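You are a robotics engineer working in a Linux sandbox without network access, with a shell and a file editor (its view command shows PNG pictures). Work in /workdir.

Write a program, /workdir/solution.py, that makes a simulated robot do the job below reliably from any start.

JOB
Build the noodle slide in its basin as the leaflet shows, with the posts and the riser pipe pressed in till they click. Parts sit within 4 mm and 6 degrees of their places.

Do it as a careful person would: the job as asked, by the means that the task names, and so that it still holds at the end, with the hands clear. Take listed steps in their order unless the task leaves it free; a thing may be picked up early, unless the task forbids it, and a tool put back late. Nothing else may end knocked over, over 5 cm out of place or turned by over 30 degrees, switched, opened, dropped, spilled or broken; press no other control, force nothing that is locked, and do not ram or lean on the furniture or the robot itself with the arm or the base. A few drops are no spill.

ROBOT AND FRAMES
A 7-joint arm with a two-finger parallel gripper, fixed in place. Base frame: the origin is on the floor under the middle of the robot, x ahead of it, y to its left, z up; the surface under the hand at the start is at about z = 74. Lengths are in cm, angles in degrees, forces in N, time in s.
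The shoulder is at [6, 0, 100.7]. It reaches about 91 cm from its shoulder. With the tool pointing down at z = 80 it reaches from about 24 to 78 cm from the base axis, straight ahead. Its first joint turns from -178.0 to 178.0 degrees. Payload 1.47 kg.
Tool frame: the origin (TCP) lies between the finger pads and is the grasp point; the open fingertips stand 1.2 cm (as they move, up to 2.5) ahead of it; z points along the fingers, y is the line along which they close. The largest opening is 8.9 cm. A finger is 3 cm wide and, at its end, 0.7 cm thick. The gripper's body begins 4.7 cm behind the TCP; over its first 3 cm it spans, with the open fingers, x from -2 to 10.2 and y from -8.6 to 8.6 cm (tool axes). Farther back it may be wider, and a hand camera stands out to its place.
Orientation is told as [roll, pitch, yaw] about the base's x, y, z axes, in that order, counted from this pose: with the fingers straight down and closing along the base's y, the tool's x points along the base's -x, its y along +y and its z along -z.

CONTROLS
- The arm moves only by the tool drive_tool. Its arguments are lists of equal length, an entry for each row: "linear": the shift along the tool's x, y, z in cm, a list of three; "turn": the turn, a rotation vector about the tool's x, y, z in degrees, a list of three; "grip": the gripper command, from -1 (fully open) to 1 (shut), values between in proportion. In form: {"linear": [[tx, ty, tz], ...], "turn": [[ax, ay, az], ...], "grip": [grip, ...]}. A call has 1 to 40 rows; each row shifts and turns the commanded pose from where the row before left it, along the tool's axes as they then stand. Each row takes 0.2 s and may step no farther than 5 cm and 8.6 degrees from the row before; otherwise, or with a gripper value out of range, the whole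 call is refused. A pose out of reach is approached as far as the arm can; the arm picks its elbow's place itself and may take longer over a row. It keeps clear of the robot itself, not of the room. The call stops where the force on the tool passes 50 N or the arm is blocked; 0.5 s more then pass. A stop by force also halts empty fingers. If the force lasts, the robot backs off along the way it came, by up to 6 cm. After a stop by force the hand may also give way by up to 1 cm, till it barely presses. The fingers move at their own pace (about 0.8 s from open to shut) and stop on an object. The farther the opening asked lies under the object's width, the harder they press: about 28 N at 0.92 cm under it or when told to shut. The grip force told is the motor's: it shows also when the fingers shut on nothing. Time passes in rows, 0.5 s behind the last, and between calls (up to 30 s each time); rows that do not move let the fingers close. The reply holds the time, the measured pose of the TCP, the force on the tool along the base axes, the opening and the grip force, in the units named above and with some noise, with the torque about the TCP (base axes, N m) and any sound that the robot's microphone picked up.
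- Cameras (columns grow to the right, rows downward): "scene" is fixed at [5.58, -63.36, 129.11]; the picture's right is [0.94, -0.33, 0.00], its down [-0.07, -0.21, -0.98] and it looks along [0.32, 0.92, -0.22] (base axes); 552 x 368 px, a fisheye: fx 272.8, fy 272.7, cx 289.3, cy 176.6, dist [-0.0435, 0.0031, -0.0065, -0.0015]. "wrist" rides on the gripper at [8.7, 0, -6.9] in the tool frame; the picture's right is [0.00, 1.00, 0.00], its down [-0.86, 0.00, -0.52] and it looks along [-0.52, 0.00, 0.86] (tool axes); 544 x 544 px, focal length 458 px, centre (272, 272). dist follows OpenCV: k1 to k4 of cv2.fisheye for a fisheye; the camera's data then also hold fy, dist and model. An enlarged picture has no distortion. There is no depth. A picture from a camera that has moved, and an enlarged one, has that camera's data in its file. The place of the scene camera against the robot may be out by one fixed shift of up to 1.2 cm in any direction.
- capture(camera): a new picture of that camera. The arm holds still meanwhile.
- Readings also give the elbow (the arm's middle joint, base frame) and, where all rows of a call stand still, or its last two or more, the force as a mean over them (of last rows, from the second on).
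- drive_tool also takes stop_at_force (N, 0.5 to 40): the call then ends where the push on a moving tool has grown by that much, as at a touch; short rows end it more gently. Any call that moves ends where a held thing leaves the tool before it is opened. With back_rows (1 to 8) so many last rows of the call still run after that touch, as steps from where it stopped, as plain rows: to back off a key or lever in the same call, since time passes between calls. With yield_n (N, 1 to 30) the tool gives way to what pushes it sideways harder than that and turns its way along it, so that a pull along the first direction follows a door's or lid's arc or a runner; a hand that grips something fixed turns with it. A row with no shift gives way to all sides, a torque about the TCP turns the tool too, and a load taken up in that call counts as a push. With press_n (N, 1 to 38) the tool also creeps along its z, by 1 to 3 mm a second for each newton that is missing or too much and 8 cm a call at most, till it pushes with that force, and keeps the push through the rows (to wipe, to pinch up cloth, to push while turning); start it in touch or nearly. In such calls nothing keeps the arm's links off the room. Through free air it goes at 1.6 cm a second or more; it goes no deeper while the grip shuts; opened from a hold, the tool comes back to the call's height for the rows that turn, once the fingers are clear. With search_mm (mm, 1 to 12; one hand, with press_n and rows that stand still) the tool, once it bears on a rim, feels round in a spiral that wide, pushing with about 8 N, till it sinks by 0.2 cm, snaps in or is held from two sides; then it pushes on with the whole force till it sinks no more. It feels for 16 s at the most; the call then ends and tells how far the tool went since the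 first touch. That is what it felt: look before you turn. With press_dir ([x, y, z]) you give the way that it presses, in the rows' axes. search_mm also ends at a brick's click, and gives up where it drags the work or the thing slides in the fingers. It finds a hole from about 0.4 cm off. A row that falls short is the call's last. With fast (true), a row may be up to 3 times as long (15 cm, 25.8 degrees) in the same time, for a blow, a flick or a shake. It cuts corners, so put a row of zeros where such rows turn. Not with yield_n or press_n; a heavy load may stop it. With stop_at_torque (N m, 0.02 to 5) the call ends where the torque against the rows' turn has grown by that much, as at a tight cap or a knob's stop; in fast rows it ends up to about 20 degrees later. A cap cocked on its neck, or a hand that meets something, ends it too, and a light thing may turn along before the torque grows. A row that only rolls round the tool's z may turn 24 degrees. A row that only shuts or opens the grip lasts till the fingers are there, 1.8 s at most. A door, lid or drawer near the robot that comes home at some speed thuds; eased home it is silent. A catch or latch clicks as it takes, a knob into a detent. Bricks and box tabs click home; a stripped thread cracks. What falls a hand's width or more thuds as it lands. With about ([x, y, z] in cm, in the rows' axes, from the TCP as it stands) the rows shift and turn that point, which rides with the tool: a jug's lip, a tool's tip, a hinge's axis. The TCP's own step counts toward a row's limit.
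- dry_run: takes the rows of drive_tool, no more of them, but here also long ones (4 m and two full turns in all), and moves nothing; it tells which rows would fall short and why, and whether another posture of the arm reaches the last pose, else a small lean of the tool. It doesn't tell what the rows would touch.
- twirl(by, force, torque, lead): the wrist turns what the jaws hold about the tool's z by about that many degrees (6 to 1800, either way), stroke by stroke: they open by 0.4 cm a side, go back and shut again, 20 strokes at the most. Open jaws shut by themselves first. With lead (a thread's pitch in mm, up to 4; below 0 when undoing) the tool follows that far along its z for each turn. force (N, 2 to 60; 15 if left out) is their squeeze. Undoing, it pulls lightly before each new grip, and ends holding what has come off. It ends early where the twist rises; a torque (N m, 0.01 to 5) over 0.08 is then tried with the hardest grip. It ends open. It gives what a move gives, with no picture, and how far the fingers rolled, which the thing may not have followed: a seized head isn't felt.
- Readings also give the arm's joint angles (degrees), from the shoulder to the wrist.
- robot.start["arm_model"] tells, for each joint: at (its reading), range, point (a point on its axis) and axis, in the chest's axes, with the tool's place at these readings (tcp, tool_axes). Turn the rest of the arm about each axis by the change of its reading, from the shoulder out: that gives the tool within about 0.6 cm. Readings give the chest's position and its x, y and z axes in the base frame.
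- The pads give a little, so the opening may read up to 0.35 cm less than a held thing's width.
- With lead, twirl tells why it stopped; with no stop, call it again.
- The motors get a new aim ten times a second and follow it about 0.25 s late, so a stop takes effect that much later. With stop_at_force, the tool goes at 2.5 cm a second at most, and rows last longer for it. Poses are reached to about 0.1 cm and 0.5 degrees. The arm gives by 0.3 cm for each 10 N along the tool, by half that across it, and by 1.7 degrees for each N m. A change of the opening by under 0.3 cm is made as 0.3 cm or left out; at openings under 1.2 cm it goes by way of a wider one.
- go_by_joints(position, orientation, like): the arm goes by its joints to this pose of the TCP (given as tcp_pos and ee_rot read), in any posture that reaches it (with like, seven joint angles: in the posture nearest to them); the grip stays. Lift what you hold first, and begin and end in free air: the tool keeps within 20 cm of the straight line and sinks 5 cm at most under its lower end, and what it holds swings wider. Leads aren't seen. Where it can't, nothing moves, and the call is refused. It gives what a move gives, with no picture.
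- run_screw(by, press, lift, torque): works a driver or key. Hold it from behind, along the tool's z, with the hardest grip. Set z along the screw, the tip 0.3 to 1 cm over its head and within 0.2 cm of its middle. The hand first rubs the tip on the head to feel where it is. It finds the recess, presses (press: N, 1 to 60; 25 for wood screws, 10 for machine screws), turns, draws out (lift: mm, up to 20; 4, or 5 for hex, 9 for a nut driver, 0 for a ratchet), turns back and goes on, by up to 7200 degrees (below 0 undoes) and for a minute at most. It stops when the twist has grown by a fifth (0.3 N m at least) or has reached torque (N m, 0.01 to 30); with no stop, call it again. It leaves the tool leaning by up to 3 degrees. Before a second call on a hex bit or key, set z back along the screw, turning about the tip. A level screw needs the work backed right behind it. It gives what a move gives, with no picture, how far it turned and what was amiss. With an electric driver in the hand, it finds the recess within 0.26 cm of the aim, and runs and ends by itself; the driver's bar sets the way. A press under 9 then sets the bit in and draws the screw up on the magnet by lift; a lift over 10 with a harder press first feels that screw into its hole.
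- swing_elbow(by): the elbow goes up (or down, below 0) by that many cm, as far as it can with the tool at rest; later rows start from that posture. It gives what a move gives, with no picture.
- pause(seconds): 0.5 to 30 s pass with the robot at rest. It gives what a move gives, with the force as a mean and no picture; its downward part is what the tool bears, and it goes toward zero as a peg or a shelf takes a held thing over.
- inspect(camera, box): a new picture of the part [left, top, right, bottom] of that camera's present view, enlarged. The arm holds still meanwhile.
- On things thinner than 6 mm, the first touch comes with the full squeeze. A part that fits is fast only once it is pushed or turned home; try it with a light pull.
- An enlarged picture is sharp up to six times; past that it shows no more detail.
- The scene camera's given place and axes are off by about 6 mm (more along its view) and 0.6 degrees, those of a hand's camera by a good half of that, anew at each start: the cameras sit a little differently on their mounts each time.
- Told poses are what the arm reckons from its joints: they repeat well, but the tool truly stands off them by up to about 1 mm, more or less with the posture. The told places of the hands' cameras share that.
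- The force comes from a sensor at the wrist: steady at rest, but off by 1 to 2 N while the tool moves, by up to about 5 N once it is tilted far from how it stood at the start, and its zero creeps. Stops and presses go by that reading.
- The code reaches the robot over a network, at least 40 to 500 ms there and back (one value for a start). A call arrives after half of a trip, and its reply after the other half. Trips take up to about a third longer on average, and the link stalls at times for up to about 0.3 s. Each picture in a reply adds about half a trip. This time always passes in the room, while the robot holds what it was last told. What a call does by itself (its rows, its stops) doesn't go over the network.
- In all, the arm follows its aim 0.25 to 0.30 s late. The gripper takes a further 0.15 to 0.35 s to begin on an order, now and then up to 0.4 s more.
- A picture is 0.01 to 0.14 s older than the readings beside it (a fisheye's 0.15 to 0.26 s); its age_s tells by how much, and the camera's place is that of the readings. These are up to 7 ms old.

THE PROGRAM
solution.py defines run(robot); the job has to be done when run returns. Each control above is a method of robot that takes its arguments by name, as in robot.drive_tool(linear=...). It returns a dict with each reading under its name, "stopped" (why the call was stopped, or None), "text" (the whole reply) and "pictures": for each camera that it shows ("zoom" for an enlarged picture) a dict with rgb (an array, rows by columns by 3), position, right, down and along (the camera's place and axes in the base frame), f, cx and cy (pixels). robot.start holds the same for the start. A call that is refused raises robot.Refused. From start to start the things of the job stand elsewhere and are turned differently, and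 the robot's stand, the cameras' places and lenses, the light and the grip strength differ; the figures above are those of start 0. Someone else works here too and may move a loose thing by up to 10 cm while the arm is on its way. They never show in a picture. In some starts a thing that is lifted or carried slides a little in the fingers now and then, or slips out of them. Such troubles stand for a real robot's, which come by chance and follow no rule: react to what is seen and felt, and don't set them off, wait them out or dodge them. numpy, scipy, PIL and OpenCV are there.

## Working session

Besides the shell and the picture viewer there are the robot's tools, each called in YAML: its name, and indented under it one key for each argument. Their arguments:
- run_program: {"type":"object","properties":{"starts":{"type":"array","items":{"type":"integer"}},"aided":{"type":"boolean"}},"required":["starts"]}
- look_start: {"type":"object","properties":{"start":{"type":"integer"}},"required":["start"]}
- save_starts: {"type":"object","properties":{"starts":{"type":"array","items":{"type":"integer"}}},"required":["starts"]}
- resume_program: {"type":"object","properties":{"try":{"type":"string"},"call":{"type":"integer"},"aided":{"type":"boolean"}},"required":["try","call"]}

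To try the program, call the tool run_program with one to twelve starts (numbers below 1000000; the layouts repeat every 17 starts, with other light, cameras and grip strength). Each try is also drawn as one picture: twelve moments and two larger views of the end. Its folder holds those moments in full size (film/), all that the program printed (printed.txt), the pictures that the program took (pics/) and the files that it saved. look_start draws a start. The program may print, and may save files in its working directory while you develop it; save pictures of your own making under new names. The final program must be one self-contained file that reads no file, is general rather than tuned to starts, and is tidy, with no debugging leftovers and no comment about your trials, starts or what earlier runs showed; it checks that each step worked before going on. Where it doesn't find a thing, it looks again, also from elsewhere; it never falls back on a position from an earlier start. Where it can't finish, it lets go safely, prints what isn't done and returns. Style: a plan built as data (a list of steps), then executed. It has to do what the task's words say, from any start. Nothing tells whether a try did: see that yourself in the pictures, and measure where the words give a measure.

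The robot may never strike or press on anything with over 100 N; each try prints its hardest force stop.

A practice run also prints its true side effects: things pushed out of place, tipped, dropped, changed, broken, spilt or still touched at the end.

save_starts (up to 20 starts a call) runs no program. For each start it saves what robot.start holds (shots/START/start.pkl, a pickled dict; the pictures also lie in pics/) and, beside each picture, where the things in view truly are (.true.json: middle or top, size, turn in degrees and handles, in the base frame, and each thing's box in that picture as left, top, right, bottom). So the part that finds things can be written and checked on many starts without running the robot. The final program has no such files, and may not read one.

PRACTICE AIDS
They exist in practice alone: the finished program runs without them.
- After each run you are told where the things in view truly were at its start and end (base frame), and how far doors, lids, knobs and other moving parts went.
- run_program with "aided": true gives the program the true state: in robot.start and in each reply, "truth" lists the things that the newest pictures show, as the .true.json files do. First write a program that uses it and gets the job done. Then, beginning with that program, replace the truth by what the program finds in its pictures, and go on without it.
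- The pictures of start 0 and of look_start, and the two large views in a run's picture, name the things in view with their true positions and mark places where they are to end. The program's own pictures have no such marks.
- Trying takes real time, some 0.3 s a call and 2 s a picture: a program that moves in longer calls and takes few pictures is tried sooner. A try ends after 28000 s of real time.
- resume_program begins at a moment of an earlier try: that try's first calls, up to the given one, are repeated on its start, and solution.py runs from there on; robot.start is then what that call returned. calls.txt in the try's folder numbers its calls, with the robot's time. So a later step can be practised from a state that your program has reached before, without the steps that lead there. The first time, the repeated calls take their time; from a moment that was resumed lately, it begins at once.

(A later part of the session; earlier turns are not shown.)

```bash
cd /workdir && cat src/c_shapes.py
```

```text
# ---------------------------------------------------------------- shapes of the things

WOOD, GREEN, PALE, BLUE, RED, TAN, GREY, DARK, UNSEEN = range(9)


def lathe(profile, x=0.0, y=0.0, arc=360):
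    """A grid of points: a profile of (radius, height) turned about an upright axis."""
    radius, height = np.array(profile, float).T
    turn = np.radians(np.arange(0, arc + 1, 11.25))
    return np.stack([x + np.outer(radius, np.cos(turn)), y + np.outer(radius, np.sin(turn)),
                     np.outer(height, np.ones(len(turn)))], -1)


def rounded(profile, half_x, half_y, x=0.0, steps=4):
    """A grid of points: a profile of (offset, height) led round a rectangle; offset -1 is the middle."""
    offset, height = np.array(profile, float).T
    corner = np.r_[np.repeat(np.arange(4), steps + 1), 0]
    turn = np.radians(90 * corner + np.r_[np.tile(np.linspace(0, 90, steps + 1), 4), 0])
    ring = (offset >= 0)[:, None]
    return np.stack([x + ring * (np.outer(offset, np.cos(turn)) + half_x * np.array([1, -1, -1, 1])[corner]),
                     ring * (np.outer(offset, np.sin(turn)) + half_y * np.array([1, 1, -1, -1])[corner]),
                     np.outer(height, np.ones(len(turn)))], -1)


def block(half_x, half_y, low, high, x=0.0):
    return rounded([(-1, low), (0, low), (0, high), (-1, high)], half_x, half_y, x, 1)


def socket(outer, mouth, bore, top, x, y, floor=0.8):
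    return lathe([(outer, 0.8), (outer, top), (mouth, top), (bore, top - 0.16), (bore, floor), (0, floor)], x, y)


class Shape:
    """A mesh made of coloured grids, with its edges and an even cloud of points on its faces."""

    def __init__(self, pieces, spacing=0.22):
        self.corners = np.concatenate([grid.reshape(-1, 3) for grid, _ in pieces])
        faces, colours, first = [], [], 0
        for grid, colour in pieces:
            index = first + np.arange(grid.size // 3).reshape(grid.shape[:2])
            a, b, c, d = (part.ravel() for part in (index[:-1, :-1], index[:-1, 1:], index[1:, 1:], index[1:, :-1]))
            faces += [np.c_[a, b, c], np.c_[a, c, d]]
            colours += 2 * [np.repeat(np.broadcast_to(colour, len(grid) - 1), grid.shape[1] - 1)]
            first += index.size
        _, kept, same = np.unique(self.corners.round(4) + 0.0, axis=0, return_index=True, return_inverse=True)
        faces = kept[same.ravel()][np.concatenate(faces)]
        a, b, c = self.corners[faces].transpose(1, 0, 2)
        normals = np.cross(b - a, c - a)
        area = norm(normals, axis=1) / 2
        real = area > 1e-7
        self.faces, self.colours, area = faces[real], np.concatenate(colours)[real], area[real]
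        self.normals = normals[real] / (2 * area[:, None])

        sides = np.sort(self.faces[:, [0, 1, 1, 2, 2, 0]].reshape(-1, 2), 1)
        self.edges, one = np.unique(sides, axis=0, return_index=True)
        other = len(sides) - 1 - np.unique(sides[::-1], axis=0, return_index=True)[1]
        self.beside = np.c_[one, other] // 3
        self.sharp = np.einsum("ij,ij->i", *self.normals[self.beside.T]) < 0.8

        random = np.random.default_rng(0)
        face = random.choice(len(area), int(6 * area.sum() / spacing ** 2), p=area / area.sum())
        points = np.einsum("ij,ijk->ik", random.dirichlet([1, 1, 1], len(face)), self.corners[self.faces[face]])
        even = np.sort(np.unique(np.floor(points / spacing), axis=0, return_index=True)[1])
        self.points, self.point_faces = points[even], face[even]
        hull = np.r_[self.corners, self.points]
        self.cloud = hull[np.unique(np.floor(hull / 0.5), axis=0, return_index=True)[1]]
        self.low, self.high = self.corners.min(0), self.corners.max(0)
        self.middle = (self.low + self.high) / 2
        self.radius = norm(self.corners - self.middle, axis=1).max()

    def resting(self, turn):
        """The pose of the shape, so turned, with its middle over the origin and its lowest point at zero."""
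        return shift(*-apply(turn, self.middle)[:2], -apply(turn, self.corners)[:, 2].min()) @ turn


def rod_shape(radius, length, colour):
    return Shape([(lathe([(0, 0), (radius - 0.17, 0), (radius, 0.17), (radius, length - 0.17),
                          (radius - 0.17, length), (0, length)]), colour)])


def chute_shape(half, feet, rim):
    """A sloping half pipe on two sockets, closed at its high end (-x)."""
    outer, inner, back = 2.4, 2.1, 0.32 - half
    pipe = lathe([(0, -half), (outer, -half), (outer, half), (inner, half), (inner, back), (0, back)], arc=180)
    cut = np.array([[(-half, 0, 0), (back, 0, 0)], [(-half, outer, 0), (back, inner, 0)],
                    [(half, outer, 0), (half, inner, 0)]])
    slope = shift(z=rim) @ about(Y, 4)
    pieces = [(pipe[..., [2, 0, 1]] * [1, -1, -1], [PALE, GREEN, PALE, PALE, PALE]),
              (cut, PALE), (cut[:, ::-1] * [1, -1, 1], PALE)]
    return Shape([(apply(slope, grid), colour) for grid, colour in pieces]
                 + [(lathe([(0, 0), (1.43, 0), (1.43, rim - 2.25 - 0.07 * x), (0, rim - 2.25 - 0.07 * x)], x), GREEN)
                    for x in (-feet, feet)])


POST_SOCKETS = {"short": [(-2.2, -7), (8.8, -7)], "medium": [(11.8, 5.5), (11.8, -1.3)], "tall": [(-5.8, 7), (5.2, 7)]}
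DISH_HOLDERS = [(-4, 0), (1.2, 0), (6.4, 0)]
PUMP_RING, STRAINER_RING = (-13.5, 7), (-11.2, -6.2)
RACK_SLOTS = [(x, 2.55) for x in (-7.5, -2.5, 2.5, 7.5)] + [(x, -2.6) for x in (-5, 0, 5)]
FLOOR = 0.8

SHAPES = {
    "basin": Shape(
        [(rounded([(1.6, 0.1), (1.6, 4.25), (1.26, 4.25), (1.26, FLOOR), (-1, FLOOR)], 16.4, 10.4), GREY),
         (socket(3.21, 3.0, 2.85, 1.7, *PUMP_RING), GREY), (socket(3.71, 3.5, 3.35, 1.4, *STRAINER_RING), GREY)]
        + [(socket(1.45, 1.17, 1.02, 3.2, *at), GREY) for pair in POST_SOCKETS.values() for at in pair]
        + [(socket(2.26, 2.02, 1.87, 4.2, *at, floor=3.6), GREY) for at in DISH_HOLDERS], 0.3),
    "leaflet": Shape([(apply(shift(z=1) @ about(Y, 30), block(0.15, 21, 0, 29.7, 0.15)), GREY),
                      (block(9.8, 20, 0, 0.3, 10.2), GREY)], 0.45),
    "rack": Shape([(block(9.6, 4.75, 0, FLOOR), GREY)]
                  + [(socket(1.5, 1.25, 1.12, 2.7, *at), GREY) for at in RACK_SLOTS]),
    "strainer": Shape([(lathe([(0, 0), (3.22, 0), (3.22, 1.05), (4.5, 2.9), (4.5, 4.4), (4.2, 4.4), (4.2, 2.95),
                               (2.9, 1.1), (2.9, 0.3), (0, 0.3)]), TAN)]),
    "screen": Shape([(lathe([(2.45, 0), (2.77, 0), (2.77, 3.6), (2.45, 3.6), (2.45, 0)]),
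                      [GREY, DARK, GREY, DARK])]),
    "pump": Shape([(lathe([(0, 0), (2.2, 0), (2.37, 0.17), (2.37, 5.18), (2.1, 5.45), (1.25, 5.45), (1.25, 7.3),
                           (0.98, 7.3), (0.82, 7.14), (0.82, 5.5), (0, 5.5)]), BLUE)]),
    "dish": Shape([(lathe([(0, 0), (1.75, 0), (1.75, 0.65), (2.25, 1.4), (2.25, 3.2), (1.95, 3.2), (1.95, 1.4),
                           (1.45, 0.65), (1.45, 0.3), (0, 0.3)]), 5 * [RED] + 4 * [DARK])]),
    "short post": rod_shape(1.0, 5.5, GREEN),
    "medium post": rod_shape(1.0, 10.5, GREEN),
    "tall post": rod_shape(1.0, 15.0, GREEN),
    "riser": rod_shape(0.8, 16.8, GREY),
    "long chute": chute_shape(11.27, 5.5, 4.69),
    "short chute": chute_shape(8.0, 3.4, 4.55),
    "spout": Shape([(lathe([(0, 0), (1.3, 0), (1.3, 3.4), (1.1, 3.6), (0, 3.6)]), BLUE),
                    (lathe([(0, 0), (0.62, 0), (0.7, 2.4), (0, 2.4)], 4.23), BLUE),
                    (rounded([(-1, 2.1), (0.1, 2.1), (0.25, 2.25), (0.25, 3.2), (0.1, 3.35), (-1, 3.35)],
                             2.23, 0.55, 2.48, 2), BLUE)]),
}

ROUND = {"strainer", "screen", "pump", "dish", "short post", "medium post", "tall post", "riser"}
RODS = ("riser", "tall post", "medium post", "short post")
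FIXTURES = ("basin", "leaflet", "rack")


def rest_turns(kind):
    """The ways a thing can lie on the table, the upright one first."""
    if kind in FIXTURES:
        return [about(X, 0)]
    if kind in ROUND:
        return [about(Y, tilt) for tilt in ((0, 90) if kind in RODS + ("pump", "screen") else (0, 90, 180))]
    return [about(X, roll) for roll in ((0, 90, -90, 180) if kind == "spout" else (0, 70, -70, 180))]


def hand_boxes(opening):
    """Boxes (x, y, z from; x, y, z to) round the half of the hand with y > 0, in tool axes; the finger first."""
    pad, tip = opening / 2, fingertip(opening)
    return np.array([(-1.6, pad, tip - 4.15, 1.6, pad + 0.72, tip),
                     (-0.8, pad, tip - 4.2, 0.8, pad + 1.42, tip - 0.8),
                     (-1.4, pad, tip - 5.4, 1.4, pad + 1.8, tip - 4.0),
                     (-1.2, 0, -10, 1.2, pad + 3.4, tip - 4.7),
                     (-1.2, 0, -10, 1.2, 0.75 * pad + 6.1, tip - 5.9),
                     (-2.8, -1, -16, 3.4, 5.7, -4.3),
                     (-4.3, -1, -30, 4.3, 5.7, -7),
                     (-6.3, -1, -12.8, 0, 2.2, -7.8),
                     (7, -1, -11, 11.6, 2.6, -6.2),
                     (0, -1, -13.8, 9.5, 2, -8.7)])


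def fingertip(opening):
    """How far the fingertips stand ahead of the TCP."""
    return np.sqrt(5.5 ** 2 - (opening / 2 - 0.9) ** 2) - 2.98


@dataclass(eq=False)
class Thing:
    kind: str
    local: np.ndarray
    on: object = None

    @property
    def shape(self):
        return SHAPES[self.kind]

    @property
    def pose(self):
        return self.local if self.on is None else self.on.pose @ self.local

    @property
    def middle(self):
        return apply(self.pose, self.shape.middle)

    @property
    def tilt(self):
        return angle(self.pose[:3, 2], Z)
```

```bash
cd /workdir && cat src/d_vision.py
```

```text
# ---------------------------------------------------------------- pictures

HUES = [(WOOD, [(0.18, -0.12), (0.29, -0.27), (0.38, -0.46)]), (TAN, [(0.15, -0.29), (0.32, -0.8)]),
        (PALE, [(0, -0.22), (0.03, -0.52)]), (GREY, [(0.06, -0.09), (-0.02, 0.04), (0.09, 0)]),
        (GREEN, [(-0.17, -0.25), (-0.5, -0.8), (-0.1, -1.0)]), (BLUE, [(-0.2, 0.24), (-0.7, 0.5)]),
        (RED, [(0.5, -0.1), (0.6, -0.55), (1.1, -0.6)])]
AGREES = np.eye(9, dtype=bool)
AGREES[DARK, GREY] = True
PIXEL = 0.35
MAP_CORNER, MAP_SIZE = np.array([10.0, -66.0]), (260, 440)
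ON_TABLE, ANY_POSE = (3, 3, 0, 0, 0, 20), (3, 3, 1, 15, 15, 20)


@lru_cache
def hue_table():
    """The nearest colour for each log(R/G), log(B/G) from -1.28 in steps of 0.01."""
    lines = [(colour, np.linspace(a, b, 30)) for colour, line in HUES for a, b in zip(line, line[1:])]
    nearest = cKDTree(np.concatenate([line for _, line in lines])).query(np.moveaxis(np.mgrid[:256, :256], 0, 2) / 100 - 1.28)[1]
    return np.array([colour for colour, _ in lines], np.uint8)[nearest // 30]


def hues(rgb):
    logs = np.log(rgb + 4.0)
    return logs[..., ::2] - logs[..., 1:2]


def own_colours(shape):
    return AGREES[np.unique(shape.colours)].any(0)


@dataclass
class Optics:
    """What is learnt about the camera: how it sits on its mount, and the hue of white."""
    mount: np.ndarray = field(default_factory=lambda: np.zeros(6))
    white: tuple = (0.0, 0.0)


class View:
    """One picture of the wrist camera, with the fingers that hide part of it."""

    def __init__(self, picture, hand, opening, optics):
        self.rgb, self.focal, self.optics, self.hand = picture["rgb"], picture["f"], optics, hand
        self.centre, self.size = np.array([picture["cx"], picture["cy"]]) - 0.5, np.array(self.rgb.shape[1::-1])
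        axes = np.c_[picture["right"], picture["down"], picture["along"]]
        self.told = pose(picture["position"], Rotation.from_matrix(axes).as_matrix())
        self.fingers = []
        for box in hand_boxes(opening)[:3]:
            low, high = box[:3] - (0.2, 0.12, 0), box[3:] + 0.2
            shape = apply(pose((low + high) / 2 * [1, 1, 0]), block(*(high - low)[:2] / 2, low[2], high[2]))
            for grid in (shape[:, ::2], shape[:, ::2] * [1, -1, 1]):
                quads = np.stack([grid[:-1, :-1], grid[:-1, 1:], grid[1:, 1:], grid[1:, :-1]], 2)
                self.fingers.append(apply(hand, quads[:, :, [0, 1, 2, 0, 2, 3]].reshape(-1, 3, 3)))
        self.fingers = np.concatenate(self.fingers)
        self.kept = {}

    def _keep(self, key, make):
        if key not in self.kept:
            self.kept[key] = make()

    @property
    def eye(self):
        return self._keep(self.optics.mount.tobytes(), lambda: self.told @ twist(self.optics.mount))

    def blurred(self, sigma):
        return self._keep(sigma, lambda: cv2.GaussianBlur(self.rgb.astype(np.float32), (0, 0), sigma))

    @property
    def colours(self):
        def classify():
            image = self.blurred(0.7)
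            index = np.clip((hues(image) - self.optics.white + 1.285) * 100, 0, 255).astype(int)
            colours = hue_table()[index[..., 0], index[..., 1]]
            around = cv2.resize(cv2.medianBlur(self.rgb[::8, ::8, 1].copy(), 31), colours.shape[::-1])
            colours[np.isin(colours, (GREY, WOOD)) & (image[..., 1] < 0.45 * around)] = DARK
            return colours
        return self._keep(self.optics.white, classify)

    def local(self, points):
        return (points - self.eye[:3, 3]) @ self.eye[:3, :3]

    def project(self, points):
        local = self.local(points)
        return local[..., :2] / np.maximum(local[..., 2:], 0.5) * self.focal + self.centre

    def within(self, pixels, margin=4):
        return ((pixels > margin) & (pixels < self.size - 1 - margin)).all(-1)

    def may_show(self, thing):
        local = self.local(thing.middle)
        return abs(local[:2]).max() < 0.6 * local[2] + 1.2 * thing.shape.radius

    def facing(self, thing):
        """The thing's corners, and which of its faces are turned to the camera."""
        shape, T = thing.shape, thing.pose
        toward = apply(inv(T), self.eye[:3, 3]) - shape.corners[shape.faces[:, 0]]
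        return apply(T, shape.corners), (shape.normals * toward).sum(1) > 0

    def triangles(self, things):
        found = [np.zeros((0, 3, 3))]
        for thing in filter(self.may_show, things):
            corners, front = self.facing(thing)
            found.append(corners[thing.shape.faces[front]])
        return np.concatenate(found)

    def covered(self, pixels, depths, triangles):
        """Which of these pixels have a triangle nearer than their depth."""
        depth = self.local(triangles)[..., 2]
        flat = self.project(triangles).astype(np.float32)
        low, high = flat.min(1), flat.max(1)
        near = ((depth > 0.5).all(1) & (high > pixels.min(0, initial=1e4)).all(1)
                & (low < pixels.max(0, initial=-1)).all(1))
        flat, depth, low, high, (u, v) = flat[near], depth[near], low[near].T, high[near].T, pixels.T[..., None]
        i, j = np.nonzero((u > low[0]) & (u < high[0]) & (v > low[1]) & (v < high[1]))
        a, b = (np.roll(flat[j] - pixels[i, None], k, 1) for k in (-1, -2))
        share = a[..., 0] * b[..., 1] - a[..., 1] * b[..., 0]
        share /= share.sum(1, keepdims=True) + 1e-12
        hit = (share >= 0).all(1) & ((share / depth[j]).sum(1) * (depths[i] - 0.1) > 1)
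        return np.bincount(i[hit], minlength=len(pixels)) > 0

    def visible(self, points, triangles):
        pixels = self.project(points)
        seen = self.within(pixels)
        seen[seen] = ~self.covered(pixels[seen], self.local(points[seen])[:, 2], np.r_[triangles, self.fingers])
        return seen

    def outline(self, thing, others):
        """Points on the thing's visible edges: place, pixel, outward normal, weight, and whether on its contour."""
        shape, (corners, front) = thing.shape, self.facing(thing)
        one, other = front[shape.beside].T
        drawn = np.flatnonzero((one != other) | (shape.sharp & one))
        ends = self.project(corners)[shape.edges[drawn]]
        length = norm(ends[:, 1] - ends[:, 0], axis=1) + 1e-6
        spacing = max(5.0, min(length.sum(), 2e4) / 1200)
        count = np.clip(np.ceil(length / spacing), 1, 200).astype(int)
        k = np.repeat(np.arange(len(drawn)), count)
        along = ((np.arange(len(k)) - (np.cumsum(count) - count)[k] + 0.5) / count[k])[:, None]
        points = corners[shape.edges[drawn[k], 0]] * (1 - along) + corners[shape.edges[drawn[k], 1]] * along
        own = corners[shape.faces[front]]
        seen = self.visible(points, np.r_[own, others])
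        points, k = points[seen], k[seen]
        pixels, edge = self.project(points), drawn[k]
        normals = (ends[k, 1] - ends[k, 0])[:, ::-1] * [1, -1] / length[k, None]
        face = np.where(one[edge], *shape.beside[edge].T)
        inward = self.project(corners[shape.faces[face]].mean(1)) - pixels
        normals *= np.where((inward * normals).sum(1) > 0, -1, 1)[:, None]
        contour = one[edge] != other[edge]
        contour[contour] = ~self.covered((pixels + 2 * normals)[contour], np.full(contour.sum(), 1e3), own)
        return points, pixels, normals, (length / count)[k] / spacing, contour

    def edge_profiles(self, shape, pixels, normals, contour, offsets):
        """Along each normal: the picture's slope, and how much a place looks like the shape's contour."""
        step = offsets[1] - offsets[0]
        offsets = np.r_[offsets[0] - step, offsets, offsets[-1] + step]
        where = (pixels[:, None] + offsets[:, None] * normals[:, None]).astype(np.float32)
        side = (1.5 * normals[:, None, ::-1] * [1, -1]).astype(np.float32)

        def slope(image):
            line = sum(cv2.remap(image, where + k * side, None, cv2.INTER_CUBIC, borderMode=cv2.BORDER_REPLICATE)
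                       for k in (-1, 0, 1))
            return (line[:, :-2] - line[:, 2:]) / (6 * step)

        own = self._keep((shape, self.optics.white),
                         lambda: cv2.blur(own_colours(shape).astype(np.float32)[self.colours], (5, 5)))
        return (norm(slope(self.blurred(max(0.7, round(step, 1)))), axis=2),
                np.clip(5 * slope(own), 0, 1) * contour[:, None])

    def nearest_edges(self, shape, pixels, normals, contour, reach):
        """How far along each normal the picture has its nearest clear edge, and how far that is to be trusted."""
        offsets = np.arange(-reach - 0.5, reach + 0.6, 0.5)
        slope, border = self.edge_profiles(shape, pixels, normals, contour, offsets)
        before, here, after = slope[:, :-2], slope[:, 1:-1], slope[:, 2:]
        score = ((here >= after) & (here > before)) * here / (here + 6) * (1 + border[:, 1:-1])
        best = np.arange(len(pixels)), (score * np.exp(-0.5 * (offsets[1:-1] / (0.55 * reach)) ** 2)).argmax(1)
        between = np.clip(0.5 * (before - after)[best] / ((before - 2 * here + after)[best] - 1e-6), -0.5, 0.5)
        return offsets[1:-1][best[1]] + 0.5 * between, (score[best] > 0) * here[best] ** 2 / (here[best] ** 2 + 16)

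    def skin(self, thing, others, count=300):
        """The pixels of some visible points of the thing, their own colours, and the share of the thing they show."""
        shape, (corners, front) = thing.shape, self.facing(thing)
        chosen = np.flatnonzero(front[shape.point_faces])[:count]
        points, faces = apply(thing.pose, shape.points[chosen]), shape.point_faces[chosen]
        rays = self.eye[:3, 3] - points
        squarely = (shape.normals[faces] @ thing.pose[:3, :3].T * rays).sum(1) > 0.3 * norm(rays, axis=1)
        points, faces = points[squarely], faces[squarely]
        bare = ~self.covered(self.project(points), self.local(points)[:, 2], corners[shape.faces[front]])
        seen = bare & self.visible(points, others)
        return self.project(points[seen]).round().astype(int), shape.colours[faces[seen]], seen.sum() / max(bare.sum(), 1)


# ---------------------------------------------------------------- fitting shapes to pictures

def best_jump(slopes, tables, weights, spread, so_far, reach):
    """The change of pose, by random search, that lays most outline points on strong edges."""
    random, row = np.random.default_rng(0), np.arange(len(tables))
    best = np.zeros((1, 6))
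    for count, width, share in ((1500, 0.55, 1), (400, 0.2, 1), (500, 0.55, 0.3), (300, 0.1, 1), (300, 0.4, 0.3),
                                (200, 0.05, 1)):
        steps = random.normal(size=(count, 6)) * (random.random((count, 6)) < share) * np.minimum(reach, 2 * spread)
        tried = np.unique(np.r_[best, best[random.integers(len(best), size=count)] + width * steps].round(3), axis=0)
        column = np.clip(tried @ slopes.T + tables.shape[1] / 2, 0, tables.shape[1] - 1).astype(int)
        doubt = 0.004 * np.minimum(((tried + so_far) / spread) ** 2, 9).sum(1)
        best = tried[np.argsort(doubt - tables[row, column] @ weights / weights.sum())[:10]]
    return best[0]


def fit(thing, views, others, freedom=ON_TABLE, search=(), frame=None, calibrate=False):
    """A copy of the thing, moved till its edges lie on those in the pictures.

    freedom: how far it may be off along and about the axes of the frame (by default the base's, at its middle).
    search: the widths of the coarse searches that come before the fine fit.
    calibrate: let the camera's mount move too.
    """
    frame = pose(thing.middle) if frame is None else frame
    views = [view for view in views if view.may_show(thing)]
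    hiding = [view.triangles(others) for view in views]
    spread = np.r_[freedom, calibrate * np.array([0.3, 0.3, 0.5, 0.4, 0.4, 0.4])] + 1e-6
    moved, start = np.zeros(6), thing.pose
    thing = Thing(thing.kind, start)
    fine = [(0, pixels) for pixels in (3, 2, 1.5) * (1 + calibrate)]
    for reach, span in [(reach, 0) for reach in search] + fine:
        rows = []
        for view, triangles in zip(views, hiding):
            points, pixels, normals, weight, contour = view.outline(thing, triangles)
            if len(points) < 5:
                continue
            local = view.local(points)
            pull = view.focal / local[:, 2:] * np.c_[normals, -(normals * local[:, :2]).sum(1) / local[:, 2]]
            framed = pull @ view.eye[:3, :3].T @ frame[:3, :3]
            slopes = np.c_[framed, np.radians(np.cross(apply(inv(frame), points) - moved[:3], framed)),
                           -pull, -np.radians(np.cross(local, pull))]
            if reach:
                step = max(0.6, reach * view.focal / np.median(local[:, 2]) / 14)
                slope, border = view.edge_profiles(thing.shape, pixels, normals, contour, step * np.arange(-20, 21))
                table = slope / (slope + 8) * (1 + border)
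                table[:, [0, -1]] = table.mean(1, keepdims=True)
                rows.append((slopes[:, :6] / step, table, weight))
            else:
                offset, trust = view.nearest_edges(thing.shape, pixels, normals, contour, span)
                rows.append((slopes, offset, weight * trust))
        if not rows:
            break
        slopes, found, weights = map(np.concatenate, zip(*rows))
        if reach:
            some = slice(None, None, len(slopes) // 600 + 1)
            change = best_jump(slopes[some], found[some], weights[some], spread[:6], moved,
                               np.repeat([reach, min(25, np.degrees(reach / thing.shape.radius))], 3))
        else:
            so_far, scale, change = np.r_[moved, views[0].optics.mount], max(0.4, span / 4), np.zeros(12)
            for _ in range(6):
                weighted = slopes.T * weights / (1 + ((found - slopes @ change) / scale) ** 2) / 1.2 ** 2
                change = np.linalg.solve(weighted @ slopes + np.diag(spread ** -2),
                                         weighted @ found - (spread > 1e-5) * so_far / spread ** 2)
            if calibrate:
                views[0].optics.mount = views[0].optics.mount + change[6:]
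        moved = np.r_[moved[:3] + change[:3], untwist(twist(change[:6]) @ twist(moved))[3:]]
        thing.local = frame @ twist(moved) @ inv(frame) @ start
    return thing


@dataclass
class Evidence:
    """How much of a thing the best view shows, and the shares of its colours, edges and contour that are borne out."""
    seen: float = 0.0
    colour: float = 0.0
    edges: float = 0.0
    contour: float = 0.0

    @property
    def score(self):
        return self.colour * (2 * self.edges + self.contour) / 3


def evidence(thing, views, others):
    rows = []
    for view in (view for view in views if view.may_show(thing)):
        triangles = view.triangles(others)
        spots, colours, share = view.skin(thing, triangles)
        _, pixels, normals, weight, contour = view.outline(thing, triangles)
        if share < 0.1 or len(pixels) < 5:
            continue
        seen = view.colours[spots[:, 1], spots[:, 0]]
        right = AGREES[colours, seen] + 0.5 * (seen == DARK) * (colours != DARK) + (seen == GREEN) * (thing.kind == "rack")
        offset, trust = view.nearest_edges(thing.shape, pixels, normals, contour, 3)
        border = view.edge_profiles(thing.shape, pixels, normals, contour, np.arange(-2, 2.1))[1].max(1)
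        rows.append((share, right.mean(), np.average(trust * np.exp(-(offset / 1.3) ** 2), weights=weight),
                     border @ weight / max(contour @ weight, 1)))
    if not rows:
        return Evidence()
    shares, *measures = np.transpose(rows)
    return Evidence(shares.max(), *np.average(measures, 1, shares ** 2))


def table_map(view, known):
    """The picture's colours laid onto the table, without the fingers and the things that are known."""
    colours = view.colours.copy()
    for thing in [None] + known:
        mask = np.zeros_like(colours)
        triangles = view.fingers if thing is None else view.triangles([thing])
        for triangle in view.project(triangles[(view.local(triangles)[..., 2] > 0.5).all(1)]):
            cv2.fillConvexPoly(mask, triangle.round().astype(np.int32), 1)
        mask = cv2.dilate(mask, np.ones((7, 7))) > 0
        if thing is not None and thing.kind != "leaflet":
            mask &= own_colours(thing.shape)[colours]
        colours[mask] = UNSEEN
    grid = np.moveaxis(np.mgrid[:MAP_SIZE[0], :MAP_SIZE[1]], 0, 2) * PIXEL + MAP_CORNER
    where = view.project(np.dstack([grid, np.full(MAP_SIZE, TABLE)])).astype(np.float32)
    return cv2.remap(colours, where, None, cv2.INTER_NEAREST, borderValue=UNSEEN)


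def template(thing, eye):
    """The thing's colours as the eye would see them on the table map, and the map's index of their corner."""
    points = apply(thing.pose, thing.shape.points)
    order = np.argsort(points[:, 2])
    rays = points[order] - eye
    cells = ((eye[:2] + rays[:, :2] * (TABLE - eye[2]) / np.minimum(rays[:, 2:], -8) - MAP_CORNER) / PIXEL).round()
    corner = cells.min(0).astype(int) - 3
    cells = cells.astype(int) - corner
    colours = np.zeros(cells.max(0) + 4, np.uint8)
    colours[cells[:, 0], cells[:, 1]] = thing.shape.colours[thing.shape.point_faces[order]]
    size = 3 if thing.kind != "leaflet" else 7
    return np.where(colours, colours, cv2.morphologyEx(colours, cv2.MORPH_CLOSE, np.ones((size, size)),
                                                       borderType=cv2.BORDER_CONSTANT, borderValue=0)), corner


def guesses(kind, view, flat, turns):
    """Likely poses of a thing of this kind, each with a score, from the patches of its colour on a table map."""
    shape, eye, found = SHAPES[kind], view.eye[:3, 3], []
    own, unseen = own_colours(shape)[flat], flat == UNSEEN
    marks = own & ~np.isin(flat, (DARK, GREY) if kind == "dish" else DARK)
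    marks = cv2.morphologyEx(marks.astype(np.uint8), cv2.MORPH_CLOSE, np.ones((3, 3)))
    _, _, patches, middles = cv2.connectedComponentsWithStats(marks)
    footprint = np.prod(np.sort(shape.high - shape.low)[1:]) / PIXEL ** 2
    layers = {colour: np.where(unseen, 0, AGREES[colour][flat] * 1.0 + own * 0.6 - 0.6).astype(np.float32)
              for colour in np.unique(shape.colours)}
    layers[WOOD] = -(own & (flat != DARK)).astype(np.float32)
    layers = np.stack(list(layers.values()), 2), list(layers)
    for patch, middle in zip(patches[1:], middles[1:]):
        if not (0.06 if kind in ("dish", "screen") else 0.2) * footprint < patch[4] < 30 * footprint:
            continue
        spot = np.r_[middle[::-1] * PIXEL + MAP_CORNER, TABLE]
        for turn in turns:
            rest = shape.resting(turn)
            height = apply(rest, shape.middle)[2]
            place = spot + (eye - spot) * [1, 1, 0] * height / (eye[2] - TABLE)
            whole = 1 if kind in ROUND and abs(turn[2, 2]) > 0.9 else 180 if kind in RODS else 360
            matches = []
            for yaw in range(-50, 60, 10) if kind == "leaflet" else range(0, whole, 10):
                thing = Thing(kind, pose(place) @ about(Z, yaw) @ rest)
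                colours, corner = template(thing, eye)
                ring = (cv2.dilate(colours, np.ones((7, 7))) > 0) & (colours == 0)
                shares = np.sqrt(np.bincount(colours[colours > 0], minlength=UNSEEN) + 1e-9)
                weights = np.stack([ring / ring.sum() if colour == WOOD else
                                    (colours == colour) / (shares[colour] * shares.sum())
                                    for colour in layers[1]], 2).astype(np.float32)
                play = np.maximum(abs(patch[[3, 2]] - colours.shape + 6) // 2 + 5, min(colours.shape) // 4)
                low, size = corner - play, colours.shape + 2 * play
                window = cv2.warpAffine(layers[0], np.float32([[1, 0, -low[1]], [0, 1, -low[0]]]),
                                        (int(size[1]), int(size[0])))
                _, score, _, at = cv2.minMaxLoc(cv2.matchTemplate(window, weights, cv2.TM_CCORR))
                slide = (at[::-1] - play) * PIXEL * (1 - height / (eye[2] - TABLE))
                matches.append((score, Thing(kind, shift(*slide) @ thing.pose)))
            found += [match for match, before, after in zip(matches, matches[-1:] + matches, matches[1:] + matches[:1])
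                      if match[0] >= max(before[0], after[0], 0.2)]
    return found


def same_pose(a, b, distance, degrees):
    """Whether two things of one kind lie alike, as far as their symmetry lets one tell."""
    if a.kind in ROUND:
        turned = angle(a.pose[:3, 2], b.pose[:3, 2])
        turned = min(turned, 180 - turned) if a.kind in RODS else turned
    else:
        turned = apart(a.pose, b.pose)[1]
    return norm(a.middle - b.middle) < distance and turned < degrees
```

```bash
cd /workdir && cat src/e_world.py; cat dev/explib.py; ls dev runs
```

```text
# ---------------------------------------------------------------- what is known of the table

COUNTS = {"basin": 1, "leaflet": 1, "rack": 1, "long chute": 2, "short chute": 1, "strainer": 1, "pump": 1,
          "spout": 1, "dish": 3, "screen": 1, "riser": 1, "tall post": 2, "medium post": 2, "short post": 2}
BELIEVABLE, CONVINCING = 0.38, 0.52


class World:
    """The things found so far, and the means to find the rest in pictures."""

    def __init__(self):
        self.things, self.optics = [], Optics()
        self.table = np.array([MAP_CORNER, MAP_CORNER + PIXEL * np.array(MAP_SIZE)])

    def all(self, kind):
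        return [thing for thing in self.things if thing.kind == kind]

    def one(self, kind):
        return next(iter(self.all(kind)), None)

    def others(self, thing):
        return [other for other in self.things if other is not thing]

    def missing(self):
        return [kind for kind, count in COUNTS.items() if len(self.all(kind)) < count]

    def balance_white(self, views):
        """Takes white from the basin or, before that is found, from the lightest pixels."""
        basin = self.one("basin")
        if basin:
            spots = [(view, view.skin(basin, view.triangles(self.others(basin)))[0]) for view in views]
            rgb = np.concatenate([view.rgb[pixels[:, 1], pixels[:, 0]] for view, pixels in spots])
        else:
            rgb = np.concatenate([view.rgb[::4, ::4].reshape(-1, 3) for view in views])
            rgb = rgb[rgb.min(1) >= np.percentile(rgb.min(1), 94)]
        self.optics.white = tuple(np.median(hues(rgb[rgb.max(1) <= max(245, np.median(rgb.max(1)))]), 0))

    def measure_table(self, views):
        """Finds the table's near, right and left edges, where its wood ends."""
        wood = np.any([table_map(view, []) == WOOD for view in views], 0)
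        wood = cv2.morphologyEx(wood.astype(np.uint8), cv2.MORPH_OPEN, np.ones((5, 5))) > 0
        near = np.median(wood[:, wood.sum(0) > 40].argmax(0))
        across = wood[int(near) + 10:int(near) + 100]
        right, left = np.median(across.argmax(1)), MAP_SIZE[1] - np.median(across[:, ::-1].argmax(1))
        self.table = MAP_CORNER + PIXEL * np.array([(near, right), (MAP_SIZE[0], left)])

    def over_table(self, point, margin=0.0):
        return (point[:2] > self.table[0] + margin).all() and (point[:2] < self.table[1] - margin).all()

    def calibrate(self, views):
        """Finds how the camera sits on its mount from views of the basin from several sides."""
        basin, sightings = self.one("basin"), []
        points = basin.shape.points[:60]
        for view in views:
            alone = fit(basin, [view], [], ANY_POSE, (1.2, 0.6, 0.3))
            pixels = view.project(apply(alone.pose, points))
            sightings.append((view, view.within(pixels), pixels))

        def placed(x):
            return basin.local @ twist([x[6], x[7], 0, 0, 0, x[8]])

        def misses(x):
            self.optics.mount = x[:6].copy()
            return np.concatenate([(view.project(apply(placed(x), points)) - pixels)[seen].ravel()
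                                   for view, seen, pixels in sightings] + [2 * x[:6]])

        best = least_squares(misses, np.zeros(9), loss="soft_l1").x
        self.optics.mount, basin.local = best[:6], placed(best)
        basin.local = fit(basin, views, [], calibrate=True).local
        return evidence(basin, views, [])

    def overlaps(self, thing):
        """Whether the thing would be in the place of a known one."""
        points = apply(thing.pose, thing.shape.cloud)
        near = [apply(other.pose, other.shape.cloud) for other in self.things
                if norm(other.middle - thing.middle) < other.shape.radius + thing.shape.radius]
        return bool(near) and (cKDTree(np.concatenate(near)).query(points, distance_upper_bound=0.5)[0] < 0.5).mean() > 0.4

    def best_match(self, kind, views, turns):
        """The best fitting new thing of this kind in these views, with its evidence."""
        found = [guess for view in views for guess in guesses(kind, view, table_map(view, self.things), turns)]
        starts = []
        for score, thing in sorted(found, key=lambda guess: -guess[0]):
            rivals = [start for start in starts if norm(start.middle - thing.middle) < 2]
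            if (len(starts) < 7 and len(rivals) < 3 and self.over_table(thing.middle)
                    and not any(same_pose(thing, rival, 2, 25) for rival in rivals)):
                starts.append(thing)
        widths = (4, 2, 0.7) if kind == "leaflet" else (1.2, 0.5)
        fits = [fit(thing, views, self.things, search=widths) for thing in starts]
        rated = [(thing, evidence(thing, views, self.things)) for thing in fits if not self.overlaps(thing)]
        return max((pair for pair in rated if pair[1].seen > 0.35),
                   key=lambda pair: pair[1].score * min(1, 0.5 + 0.6 * pair[1].seen), default=(None, Evidence()))

    def find_in_rack(self, views):
        rack = self.one("rack")
        for kind in RODS:
            while len(self.all(kind)) < COUNTS[kind]:
                free = [Thing(kind, shift(*slot, FLOOR), rack) for slot in RACK_SLOTS]
                free = [rod for rod in free if all(norm((rod.middle - thing.middle)[:2]) > 2
                                                   for thing in self.things if thing.on is rack)]
                fits = [fit(rod, views, self.things, (0.1, 0.1, 0, 2, 2, 0), (0.3,), rod.pose) for rod in free]
                rated = [(evidence(rod, views, self.things), rod) for rod in fits]
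                rated = [(proof.score, rod) for proof, rod in rated if proof.seen > 0.3 and proof.colour > 0.8]
                score, rod = max(rated, key=lambda pair: pair[0], default=(0, None))
                if score < BELIEVABLE:
                    break
                self.things.append(Thing(kind, inv(rack.pose) @ rod.pose, rack))

    def find(self, views, kinds):
        """Adds what these views show of the missing things."""
        for kind in kinds:
            turns = rest_turns(kind)
            if kind in RODS and self.one("rack"):
                self.find_in_rack(views)
            while kind in self.missing():
                thing, proof = self.best_match(kind, views, turns if kind in RODS else turns[:1])
                if proof.score < CONVINCING and kind not in RODS + FIXTURES:
                    thing, proof = max((thing, proof), self.best_match(kind, views, turns[1:]), key=lambda pair: pair[1].score)
                DEBUG and print(kind,thing and thing.middle.round(1),thing and round(thing.tilt),thing and heading(thing.pose[:3,0]).round(),f'{proof.seen:.1f} {proof.colour:.2f} {proof.edges:.2f} {proof.contour:.2f}')
                if proof.score < BELIEVABLE:
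                    break
                self.things.append(thing)

import numpy as np, pickle, time
from scipy.spatial.transform import Rotation as Ro
from PIL import Image
R0=np.diag([-1.,1,-1])
def Rof(e): return Ro.from_euler('xyz',e,degrees=True).as_matrix()@R0
def eof(R): return Ro.from_matrix(R@R0).as_euler('xyz',degrees=True)
CAMP=np.array([8.68,0,-6.93]); CAMR=np.array([[0,1,0],[-0.8558,0,-0.5173],[-0.5173,0,0.8558]]).T
def viewpose(t,az,el,d,up=True):
    a,e=np.radians([az,el]); al=np.array([np.cos(a)*np.cos(e),np.sin(a)*np.cos(e),-np.sin(e)])
    right=np.array([-np.sin(a),np.cos(a),0])*(-1 if up else 1); down=np.cross(al,right)
    R=np.c_[right,down,al]@CAMR.T
    return np.array(t)-d*al-R@CAMP,R
def down(yaw,tilt=0):
    return spin(np.array([0,0,1.]),yaw)@spin(np.array([0,1.,0]),-tilt)@np.diag([1.,-1,-1])
class X:
    def __init__(s,robot): s.r=robot; s.last=robot.start; s.g=-1; s.pics=[]; s.A=Arm(robot.start)
    def pose(s): return np.array(s.last['tcp_pos']),Rof(s.last['ee_rot'])
    def rows(s,path,**kw):
        P,R=s.pose(); L=[];T=[]
        for p,R1 in path:
            rv=Ro.from_matrix(R.T@R1).as_rotvec(degrees=True); d=p-P
            n=int(max(np.linalg.norm(d)/kw.get('step',4.8),np.linalg.norm(rv)/8.4))+1
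            for i in range(n):
                L.append((R.T@d/n).tolist());T.append((rv/n).tolist()); R=R@Ro.from_rotvec(rv/n,degrees=True).as_matrix()
            P=p
        kw.pop('step',None)
        for i in range(0,len(L),40):
            s.last=s.r.drive_tool(linear=L[i:i+40],turn=T[i:i+40],grip=[s.g]*len(L[i:i+40]),**kw)
            if s.last['stopped']: break
        if s.last['stopped'] or np.linalg.norm(s.pose()[0]-P)>0.5: print('SHORT',P,s.last['text'])
        return s.last
    def go(s,p,R1,g=None,**kw):
        if g is not None: s.g=g
        return s.rows([(np.array(p,float),R1)],**kw)
    def grip(s,g,n=1):
        s.g=g; s.last=s.r.drive_tool(linear=[[0,0,0]]*n,turn=[[0,0,0]]*n,grip=[g]*n); return s.last
    def travel(s,p,R,hi=104):
        P,Rc=s.pose(); a=P.copy(); a[2]=max(a[2],hi); b=np.array(p,float); b[2]=max(b[2],hi)
        q,ok=s.A.inverse([a,b,p],[Rc,R,R])
        if not ok.all() or abs(q[1:,6]).max()>172: print('no ik',p,q,ok); return False
        if abs(q[0,6]-s.last['joint angles'][6])>180: q[0,6]-=360*np.sign(q[0,6])
        n=int(max(abs(q[1]-q[0]).max()/7,np.linalg.norm(a-b)/4))+1
        ps,Rs=s.A.forward(np.linspace(q[0],q[1],n+1))[:2]; ps[:,2]=np.maximum(ps[:,2],hi)
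        s.rows(list(zip(ps,Rs))+[(np.array(p,float),R)]*2)
        print('plan',np.round(q[2]),'got',s.last['joint angles'])
        return True
    def home(s):
        P,R=s.pose(); s.go([P[0],P[1],max(P[2],106)],R)
        az=np.degrees(np.arctan2(P[1],P[0]-6)); p=np.array([6+42*np.cos(np.radians(az)),42*np.sin(np.radians(az)),108]); R=down(az)
        q=s.A.inverse(p,R)[0][0]
        s.last=s.r.go_by_joints(position=p.tolist(),orientation=eof(R).tolist(),like=q.tolist()); print(s.last['text'])
    def shot(s,name,box=None,cam='wrist'):
        r=s.r.capture(camera=cam) if box is None else s.r.inspect(camera=cam,box=[int(b) for b in box])
        p=r['pictures'][cam if box is None else 'zoom']
        s.pics.append(dict(name=name,pic=p,tcp=r.get('tcp_pos',s.last['tcp_pos']),rot=r.get('ee_rot',s.last['ee_rot']),truth=r.get('truth'),width=r.get('gripper_width',s.last['gripper_width']),q=s.last['joint angles']))
        Image.fromarray(p['rgb']).save(name+'.png'); return r
    def view(s,name,t,az,el,d,size=None,up=True,hi=104):
        p,R=viewpose(t,az,el,d,up)
        if not s.travel(p,R,hi): print(name,'skipped'); return
        if size is None: return s.shot(name)
        h=min(272,458*size/d/2); return s.shot(name,[272-h,272-h,272+h,272+h])
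    def scene_zoom(s,name,pt,size):
        c=s.r.start['pictures']['scene']; d=np.array(pt)-c['position']; v=np.array([d@c['right'],d@c['down'],d@c['along']])
        th=np.arctan2(np.hypot(*v[:2]),v[2]); k=c['dist']; td=th*(1+k[0]*th**2+k[1]*th**4+k[2]*th**6+k[3]*th**8)
        u=v[:2]/np.hypot(*v[:2])*td*c['f']+[c['cx'],c['cy']]; h=c['f']*size/np.linalg.norm(d)/2
        return s.shot(name,[max(0,u[0]-h*1.5),max(0,u[1]-h),min(552,u[0]+h*1.5),min(368,u[1]+h)],'scene')
    def dump(s): pickle.dump(s.pics,open('pics.pkl','wb'))
dev:
basin_fit.pkl
col.npy
data.py
e1.py
e2.py
e3.py
e4.py
explib.py
kin.py
m_basin.py
m_chute.py
m_leaf.py
m_parts.py
mfit.py
mont.py
rect.py
t_all.py
t_arm.py
t_cal.py
t_chute.py
t_col.py
t_col2.py
t_miss.py
t_scr.py
t_vis.py

runs:
002_start1
003_start3
004_start2
005_start2
006_start1
007_start8
009_start0
009_start10
009_start18
009_start22
009_start26
009_start28
009_start36
009_start4
009_start40
009_start54
009_start58
009_start8
```

```bash
cd /workdir && cat dev/t_all.py dev/t_vis.py dev/data.py dev/t_miss.py; cat solution.py | tail -40; ls shots | head -30; ls runs/009_start0 runs/005_start2/pics | head -60; cat runs/009_start0/printed.txt | head -60
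```

```text
__name__='x'; exec(open('/workdir/dev/t_vis.py').read()); exec(compile(open('/workdir/src/e_world.py').read(),'e_world','exec'))
DEBUG=len(sys.argv)==2
for i in sys.argv[1:]:
    t0=time.time(); o,V,T=load(RUNS[int(i)]); W=World(); W.optics=o; W.balance_white(V[:6]); W.find(V[:6],['basin']); W.balance_white(V[6:])
    W.calibrate(V[5:]); W.measure_table(V[:6]); t1=time.time()
    W.find(V,W.missing()); out=[]
    for t in W.things:
        e=evidence(t,V,W.others(t)); c=[x for x in T if NAMES.get(x['name'],x['name'])==t.kind]; d=''
        if c:
            x=min(c,key=lambda x:norm(x['centre']-t.middle)); dd=norm((x['centre']-t.middle)[:2]); d=f'{dd:.2f}' 
            if t.kind not in ROUND: d+=f'/{wrap(heading(t.pose[:3,0])-x["yaw"]):.0f}'
        out.append(f'{t.kind.split()[0][:2]}{t.kind.split()[-1][:2]} {d} ({e.colour*100:.0f},{e.edges*100:.0f},{e.contour*100:.0f})')
    print(i,f'{t1-t0:.0f}+{time.time()-t1:.0f}s',W.table.round().tolist(),'MISSING',W.missing(),'\n  ',' | '.join(out))
    if DEBUG: draw(V[:6],W.things,'/workdir/pics/a.png')
import sys,time
for f in 'a_base b_arm c_shapes d_vision'.split(): exec(compile(open(f'/workdir/src/{f}.py').read(),f,'exec'))
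exec(open('/workdir/dev/data.py').read())
def Rof(e): return Rotation.from_euler('xyz',e,degrees=True).as_matrix()@np.diag([-1.,1,-1])
def load(run):
    P,T=survey(run); o=Optics(); V=[View(d['pic'],pose(d['tcp'],Rof(d['rot'])),d['width'],o) for d in P]
    return o,V,T
def draw(V,things,out,cols=3,sz=544,col=False):
    ims=[]
    pal=np.array([(90,55,30),(0,200,0),(200,255,120),(60,100,255),(255,0,0),(255,200,0),(0,120,120),(255,255,255),(0,0,0)],'u1')
    for v in V:
        im=pal[v.colours] if col else v.rgb.copy()
        for t in things:
            if v.may_show(t):
                _,u,_,_,c=v.outline(t,v.triangles([o for o in things if o is not t]))
                for a,cc in zip(u.round().astype(int),c): im[a[1]:a[1]+2,a[0]:a[0]+2]=(255,0,255) if cc else (0,255,255)
        ims.append(cv2.resize(im,(sz,sz),interpolation=cv2.INTER_AREA))
    while len(ims)%cols: ims.append(ims[0]*0)
    cv2.imwrite(out,np.vstack([np.hstack(ims[i:i+cols]) for i in range(0,len(ims),cols)])[...,::-1])
def white(V):
    px=np.concatenate([v.rgb[::4,::4].reshape(-1,3) for v in V]); px=px[px.max(1)<245]; lo=px.min(1)
    return tuple(np.median(hues(px[lo>np.percentile(lo,95)]),0))
if __name__=='__main__':
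    o,V,T=load(RUNS[int(sys.argv[1])]); o.white=white(V[:6]); print(o.white)
    known=[]
    for kind,n in [('basin',1),('leaflet',1),('rack',1),('long chute',2),('short chute',1),('strainer',1),('pump',1),('spout',1),('dish',3),('screen',1),('short post',2)]:
        t0=time.time(); G=[]
        for v in V[:6]: G+=guesses(kind,v,table_map(v,known),rest_turns(kind)[:1] if kind!='short post' else rest_turns(kind))
        G.sort(key=lambda g:-g[0]); t1=time.time(); C=[]
        for s,g in G:
            if len(C)<3+2*n and not any(same_pose(g,c[1],2,25) for c in C): C.append((s,g))
        R=[]
        for s,g in C:
            f=fit(g,V[:6],known,reaches=COARSE); e=evidence(f,V[:6],known); R.append((e.score,f))
            print(f'  {kind} g {s:.2f} {g.middle.round(1)} {heading(g.pose[:3,0]):.0f} -> {f.middle.round(1)} {heading(f.pose[:3,0]):.0f} seen {e.seen:.1f} c {e.colour:.2f} e {e.edges:.2f}')
        print(kind,len(G),round(t1-t0,1),round(time.time()-t1,1),[(t['centre'],t['yaw']) for t in T if NAMES.get(t['name'],t['name'])==kind])
        R.sort(key=lambda r:-r[0]); k=0
        for s,f in R:
            if k<n and all(norm(f.middle-q.middle)>2.5 for q in known): known.append(f); k+=1
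    draw(V[:6],known,'/workdir/pics/a.png',col=True)
import pickle,glob,json
NAMES={'noodle basin':'basin','noodle strainer':'strainer','pump screen':'screen','water pump':'pump','relish dish':'dish','pump spout':'spout','riser pipe':'riser'}
def truth_pose(o):
    k=NAMES.get(o['name'],o['name'])
    if k not in SHAPES or k in('rack','leaflet'): return None
    c=o['centre']; 
    if o['tilt']>20:
        if 'post' not in k: return None
        return k,shift(*c)@about(Z,o['yaw']+90)@about(Y,90)@shift(*-SHAPES[k].middle)
    return k,shift(c[0],c[1],o['foot_top_z'][0])@about(Z,o['yaw'])@shift(-1.85 if k=='spout' else 0)
def survey(run):
    P=pickle.load(open(f'/workdir/runs/{run}/pics.pkl','rb')); T={}
    for d in P:
        for o in d['truth'] or []: T[(o['name'],round(o['centre'][0]/1.),round(o['centre'][1]/1.))]=o
    return P,list(T.values())
RUNS=[f'009_start{s}' for s in (0,18,36,54,4,22,40,58,8,26,10,28)]
__name__='x'; exec(open('/workdir/dev/t_vis.py').read()); exec(compile(open('/workdir/src/e_world.py').read(),'e_world','exec'))
DEBUG=0
for a in sys.argv[1:]:
    i,kinds=a.split(':'); o,V,T=load(RUNS[int(i)]); W=World(); W.optics=o; W.balance_white(V[:6]); W.find(V[:6],['basin']); W.balance_white(V[6:]); W.calibrate(V[5:])
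    for kind in kinds.split(','):
        order=list(COUNTS); W.find(V,[k for k in order[:order.index(kind)] if k in FIXTURES])
        print(i,kind,[(t['centre'],t['yaw']) for t in T if NAMES.get(t['name'],t['name'])==kind.replace('rack','tall post')])
        G=sorted([g+(vi,) for vi,v in enumerate(V) for g in guesses(kind,v,table_map(v,W.things),rest_turns(kind))],key=lambda g:-g[0]); C=[]
        for s,g,vi in G:
            if len(C)<9 and g.middle[0]>19 and not any(same_pose(g,c,2,25) for c in C):
                C.append(g); f=fit(g,V,W.things,search=(1.2,.5)); e=evidence(f,V,W.things)
                print(f'  v{vi} g {s:.2f} {g.middle.round(1)} {heading(g.pose[:3,0]):.0f} t{g.tilt:.0f} -> {f.middle.round(1)} {heading(f.pose[:3,0]):.0f} seen {e.seen:.1f} c {e.colour:.2f} e {e.edges:.2f}',W.overlaps(f))
    draw(V[:6],W.things,'/workdir/pics/a.png',col=True)
        q,ok=s.A.inverse([a,b,p],[Rc,R,R])
        if not ok.all() or abs(q[1:,6]).max()>172: print('no ik',p,q,ok); return False
        if abs(q[0,6]-s.last['joint angles'][6])>180: q[0,6]-=360*np.sign(q[0,6])
        n=int(max(abs(q[1]-q[0]).max()/7,np.linalg.norm(a-b)/4))+1
        ps,Rs=s.A.forward(np.linspace(q[0],q[1],n+1))[:2]; ps[:,2]=np.maximum(ps[:,2],hi)
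        s.rows(list(zip(ps,Rs))+[(np.array(p,float),R)]*2)
        pass
        return True
    def home(s):
        P,R=s.pose(); s.go([P[0],P[1],max(P[2],106)],R)
        az=np.degrees(np.arctan2(P[1],P[0]-6)); p=np.array([6+42*np.cos(np.radians(az)),42*np.sin(np.radians(az)),108]); R=down(az)
        q=s.A.inverse(p,R)[0][0]
        s.last=s.r.go_by_joints(position=p.tolist(),orientation=eof(R).tolist(),like=q.tolist())
    def shot(s,name,box=None,cam='wrist'):
        r=s.r.capture(camera=cam) if box is None else s.r.inspect(camera=cam,box=[int(b) for b in box])
        p=r['pictures'][cam if box is None else 'zoom']
        s.pics.append(dict(name=name,pic=p,tcp=r.get('tcp_pos',s.last['tcp_pos']),rot=r.get('ee_rot',s.last['ee_rot']),truth=r.get('truth'),width=r.get('gripper_width',s.last['gripper_width']),q=s.last['joint angles']))
        Image.fromarray(p['rgb']).save(name+'.png'); return r
    def view(s,name,t,az,el,d,size=None,up=True,hi=104):
        p,R=viewpose(t,az,el,d,up)
        if not s.travel(p,R,hi): print(name,'skipped'); return
        if size is None: return s.shot(name)
        h=min(272,458*size/d/2); return s.shot(name,[272-h,272-h,272+h,272+h])
    def scene_zoom(s,name,pt,size):
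        c=s.r.start['pictures']['scene']; d=np.array(pt)-c['position']; v=np.array([d@c['right'],d@c['down'],d@c['along']])
        th=np.arctan2(np.hypot(*v[:2]),v[2]); k=c['dist']; td=th*(1+k[0]*th**2+k[1]*th**4+k[2]*th**6+k[3]*th**8)
        u=v[:2]/np.hypot(*v[:2])*td*c['f']+[c['cx'],c['cy']]; h=c['f']*size/np.linalg.norm(d)/2
        return s.shot(name,[max(0,u[0]-h*1.5),max(0,u[1]-h),min(552,u[0]+h*1.5),min(368,u[1]+h)],'scene')
    def dump(s): pickle.dump(s.pics,open('pics.pkl','wb'))
def run(robot):
    x=X(robot); T=robot.start['truth']
    G=lambda n,i=0:[o for o in T if o['name']==n][i]
    x.home()
    V=[((40,-28),-25,103),((62,-24),-20,90),((66,14),0,85),((58,52),35,90),((38,52),45,100),((40,10),0,105)]
    if x.pose()[0][1]>10: V=[V[i] for i in (4,3,2,1,0,5)]
    for i,(t,az,el) in enumerate(V): x.view(f's{i}',[*t,74],az,el,50)
    b=np.array(G('noodle basin')['centre']); b[2]=76; a=np.degrees(np.arctan2(b[1],b[0]-6))
    for i,(az,el,d) in enumerate([(a-100,112,38),(a,125,36),(a+100,112,38)]):
        x.view(f'basin{i}',b,az,el,d)
    x.dump()
0
1
10
1003
102
11
12
123456
13
14
15
16
17
2
3
34
4
5
5015
51
6
654321
68
7
777777
8
85
9
99994
runs/005_start2/pics:
000_scene.json
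000_scene.png
000_wrist.json
000_wrist.png
004_wrist.json
004_wrist.png
009_zoom.json
009_zoom.png
014_zoom.json
014_zoom.png
018_zoom.json
018_zoom.png
024_zoom.json
024_zoom.png
032_wrist.json
032_wrist.png
039_zoom.json
039_zoom.png
044_zoom.json
044_zoom.png
049_zoom.json
049_zoom.png
054_zoom.json
054_zoom.png
061_zoom.json
061_zoom.png
066_zoom.json
066_zoom.png
071_zoom.json
071_zoom.png
078_zoom.json
078_zoom.png
085_zoom.json
085_zoom.png
090_zoom.json
090_zoom.png
096_zoom.json
096_zoom.png
103_zoom.json
103_zoom.png

runs/009_start0:
basin0.png
basin1.png
basin2.png
calls.txt
film
film.png
pics
pics.pkl
printed.txt
s0.png
s1.png
s2.png
s3.png
s4.png
s5.png
solution.py
```

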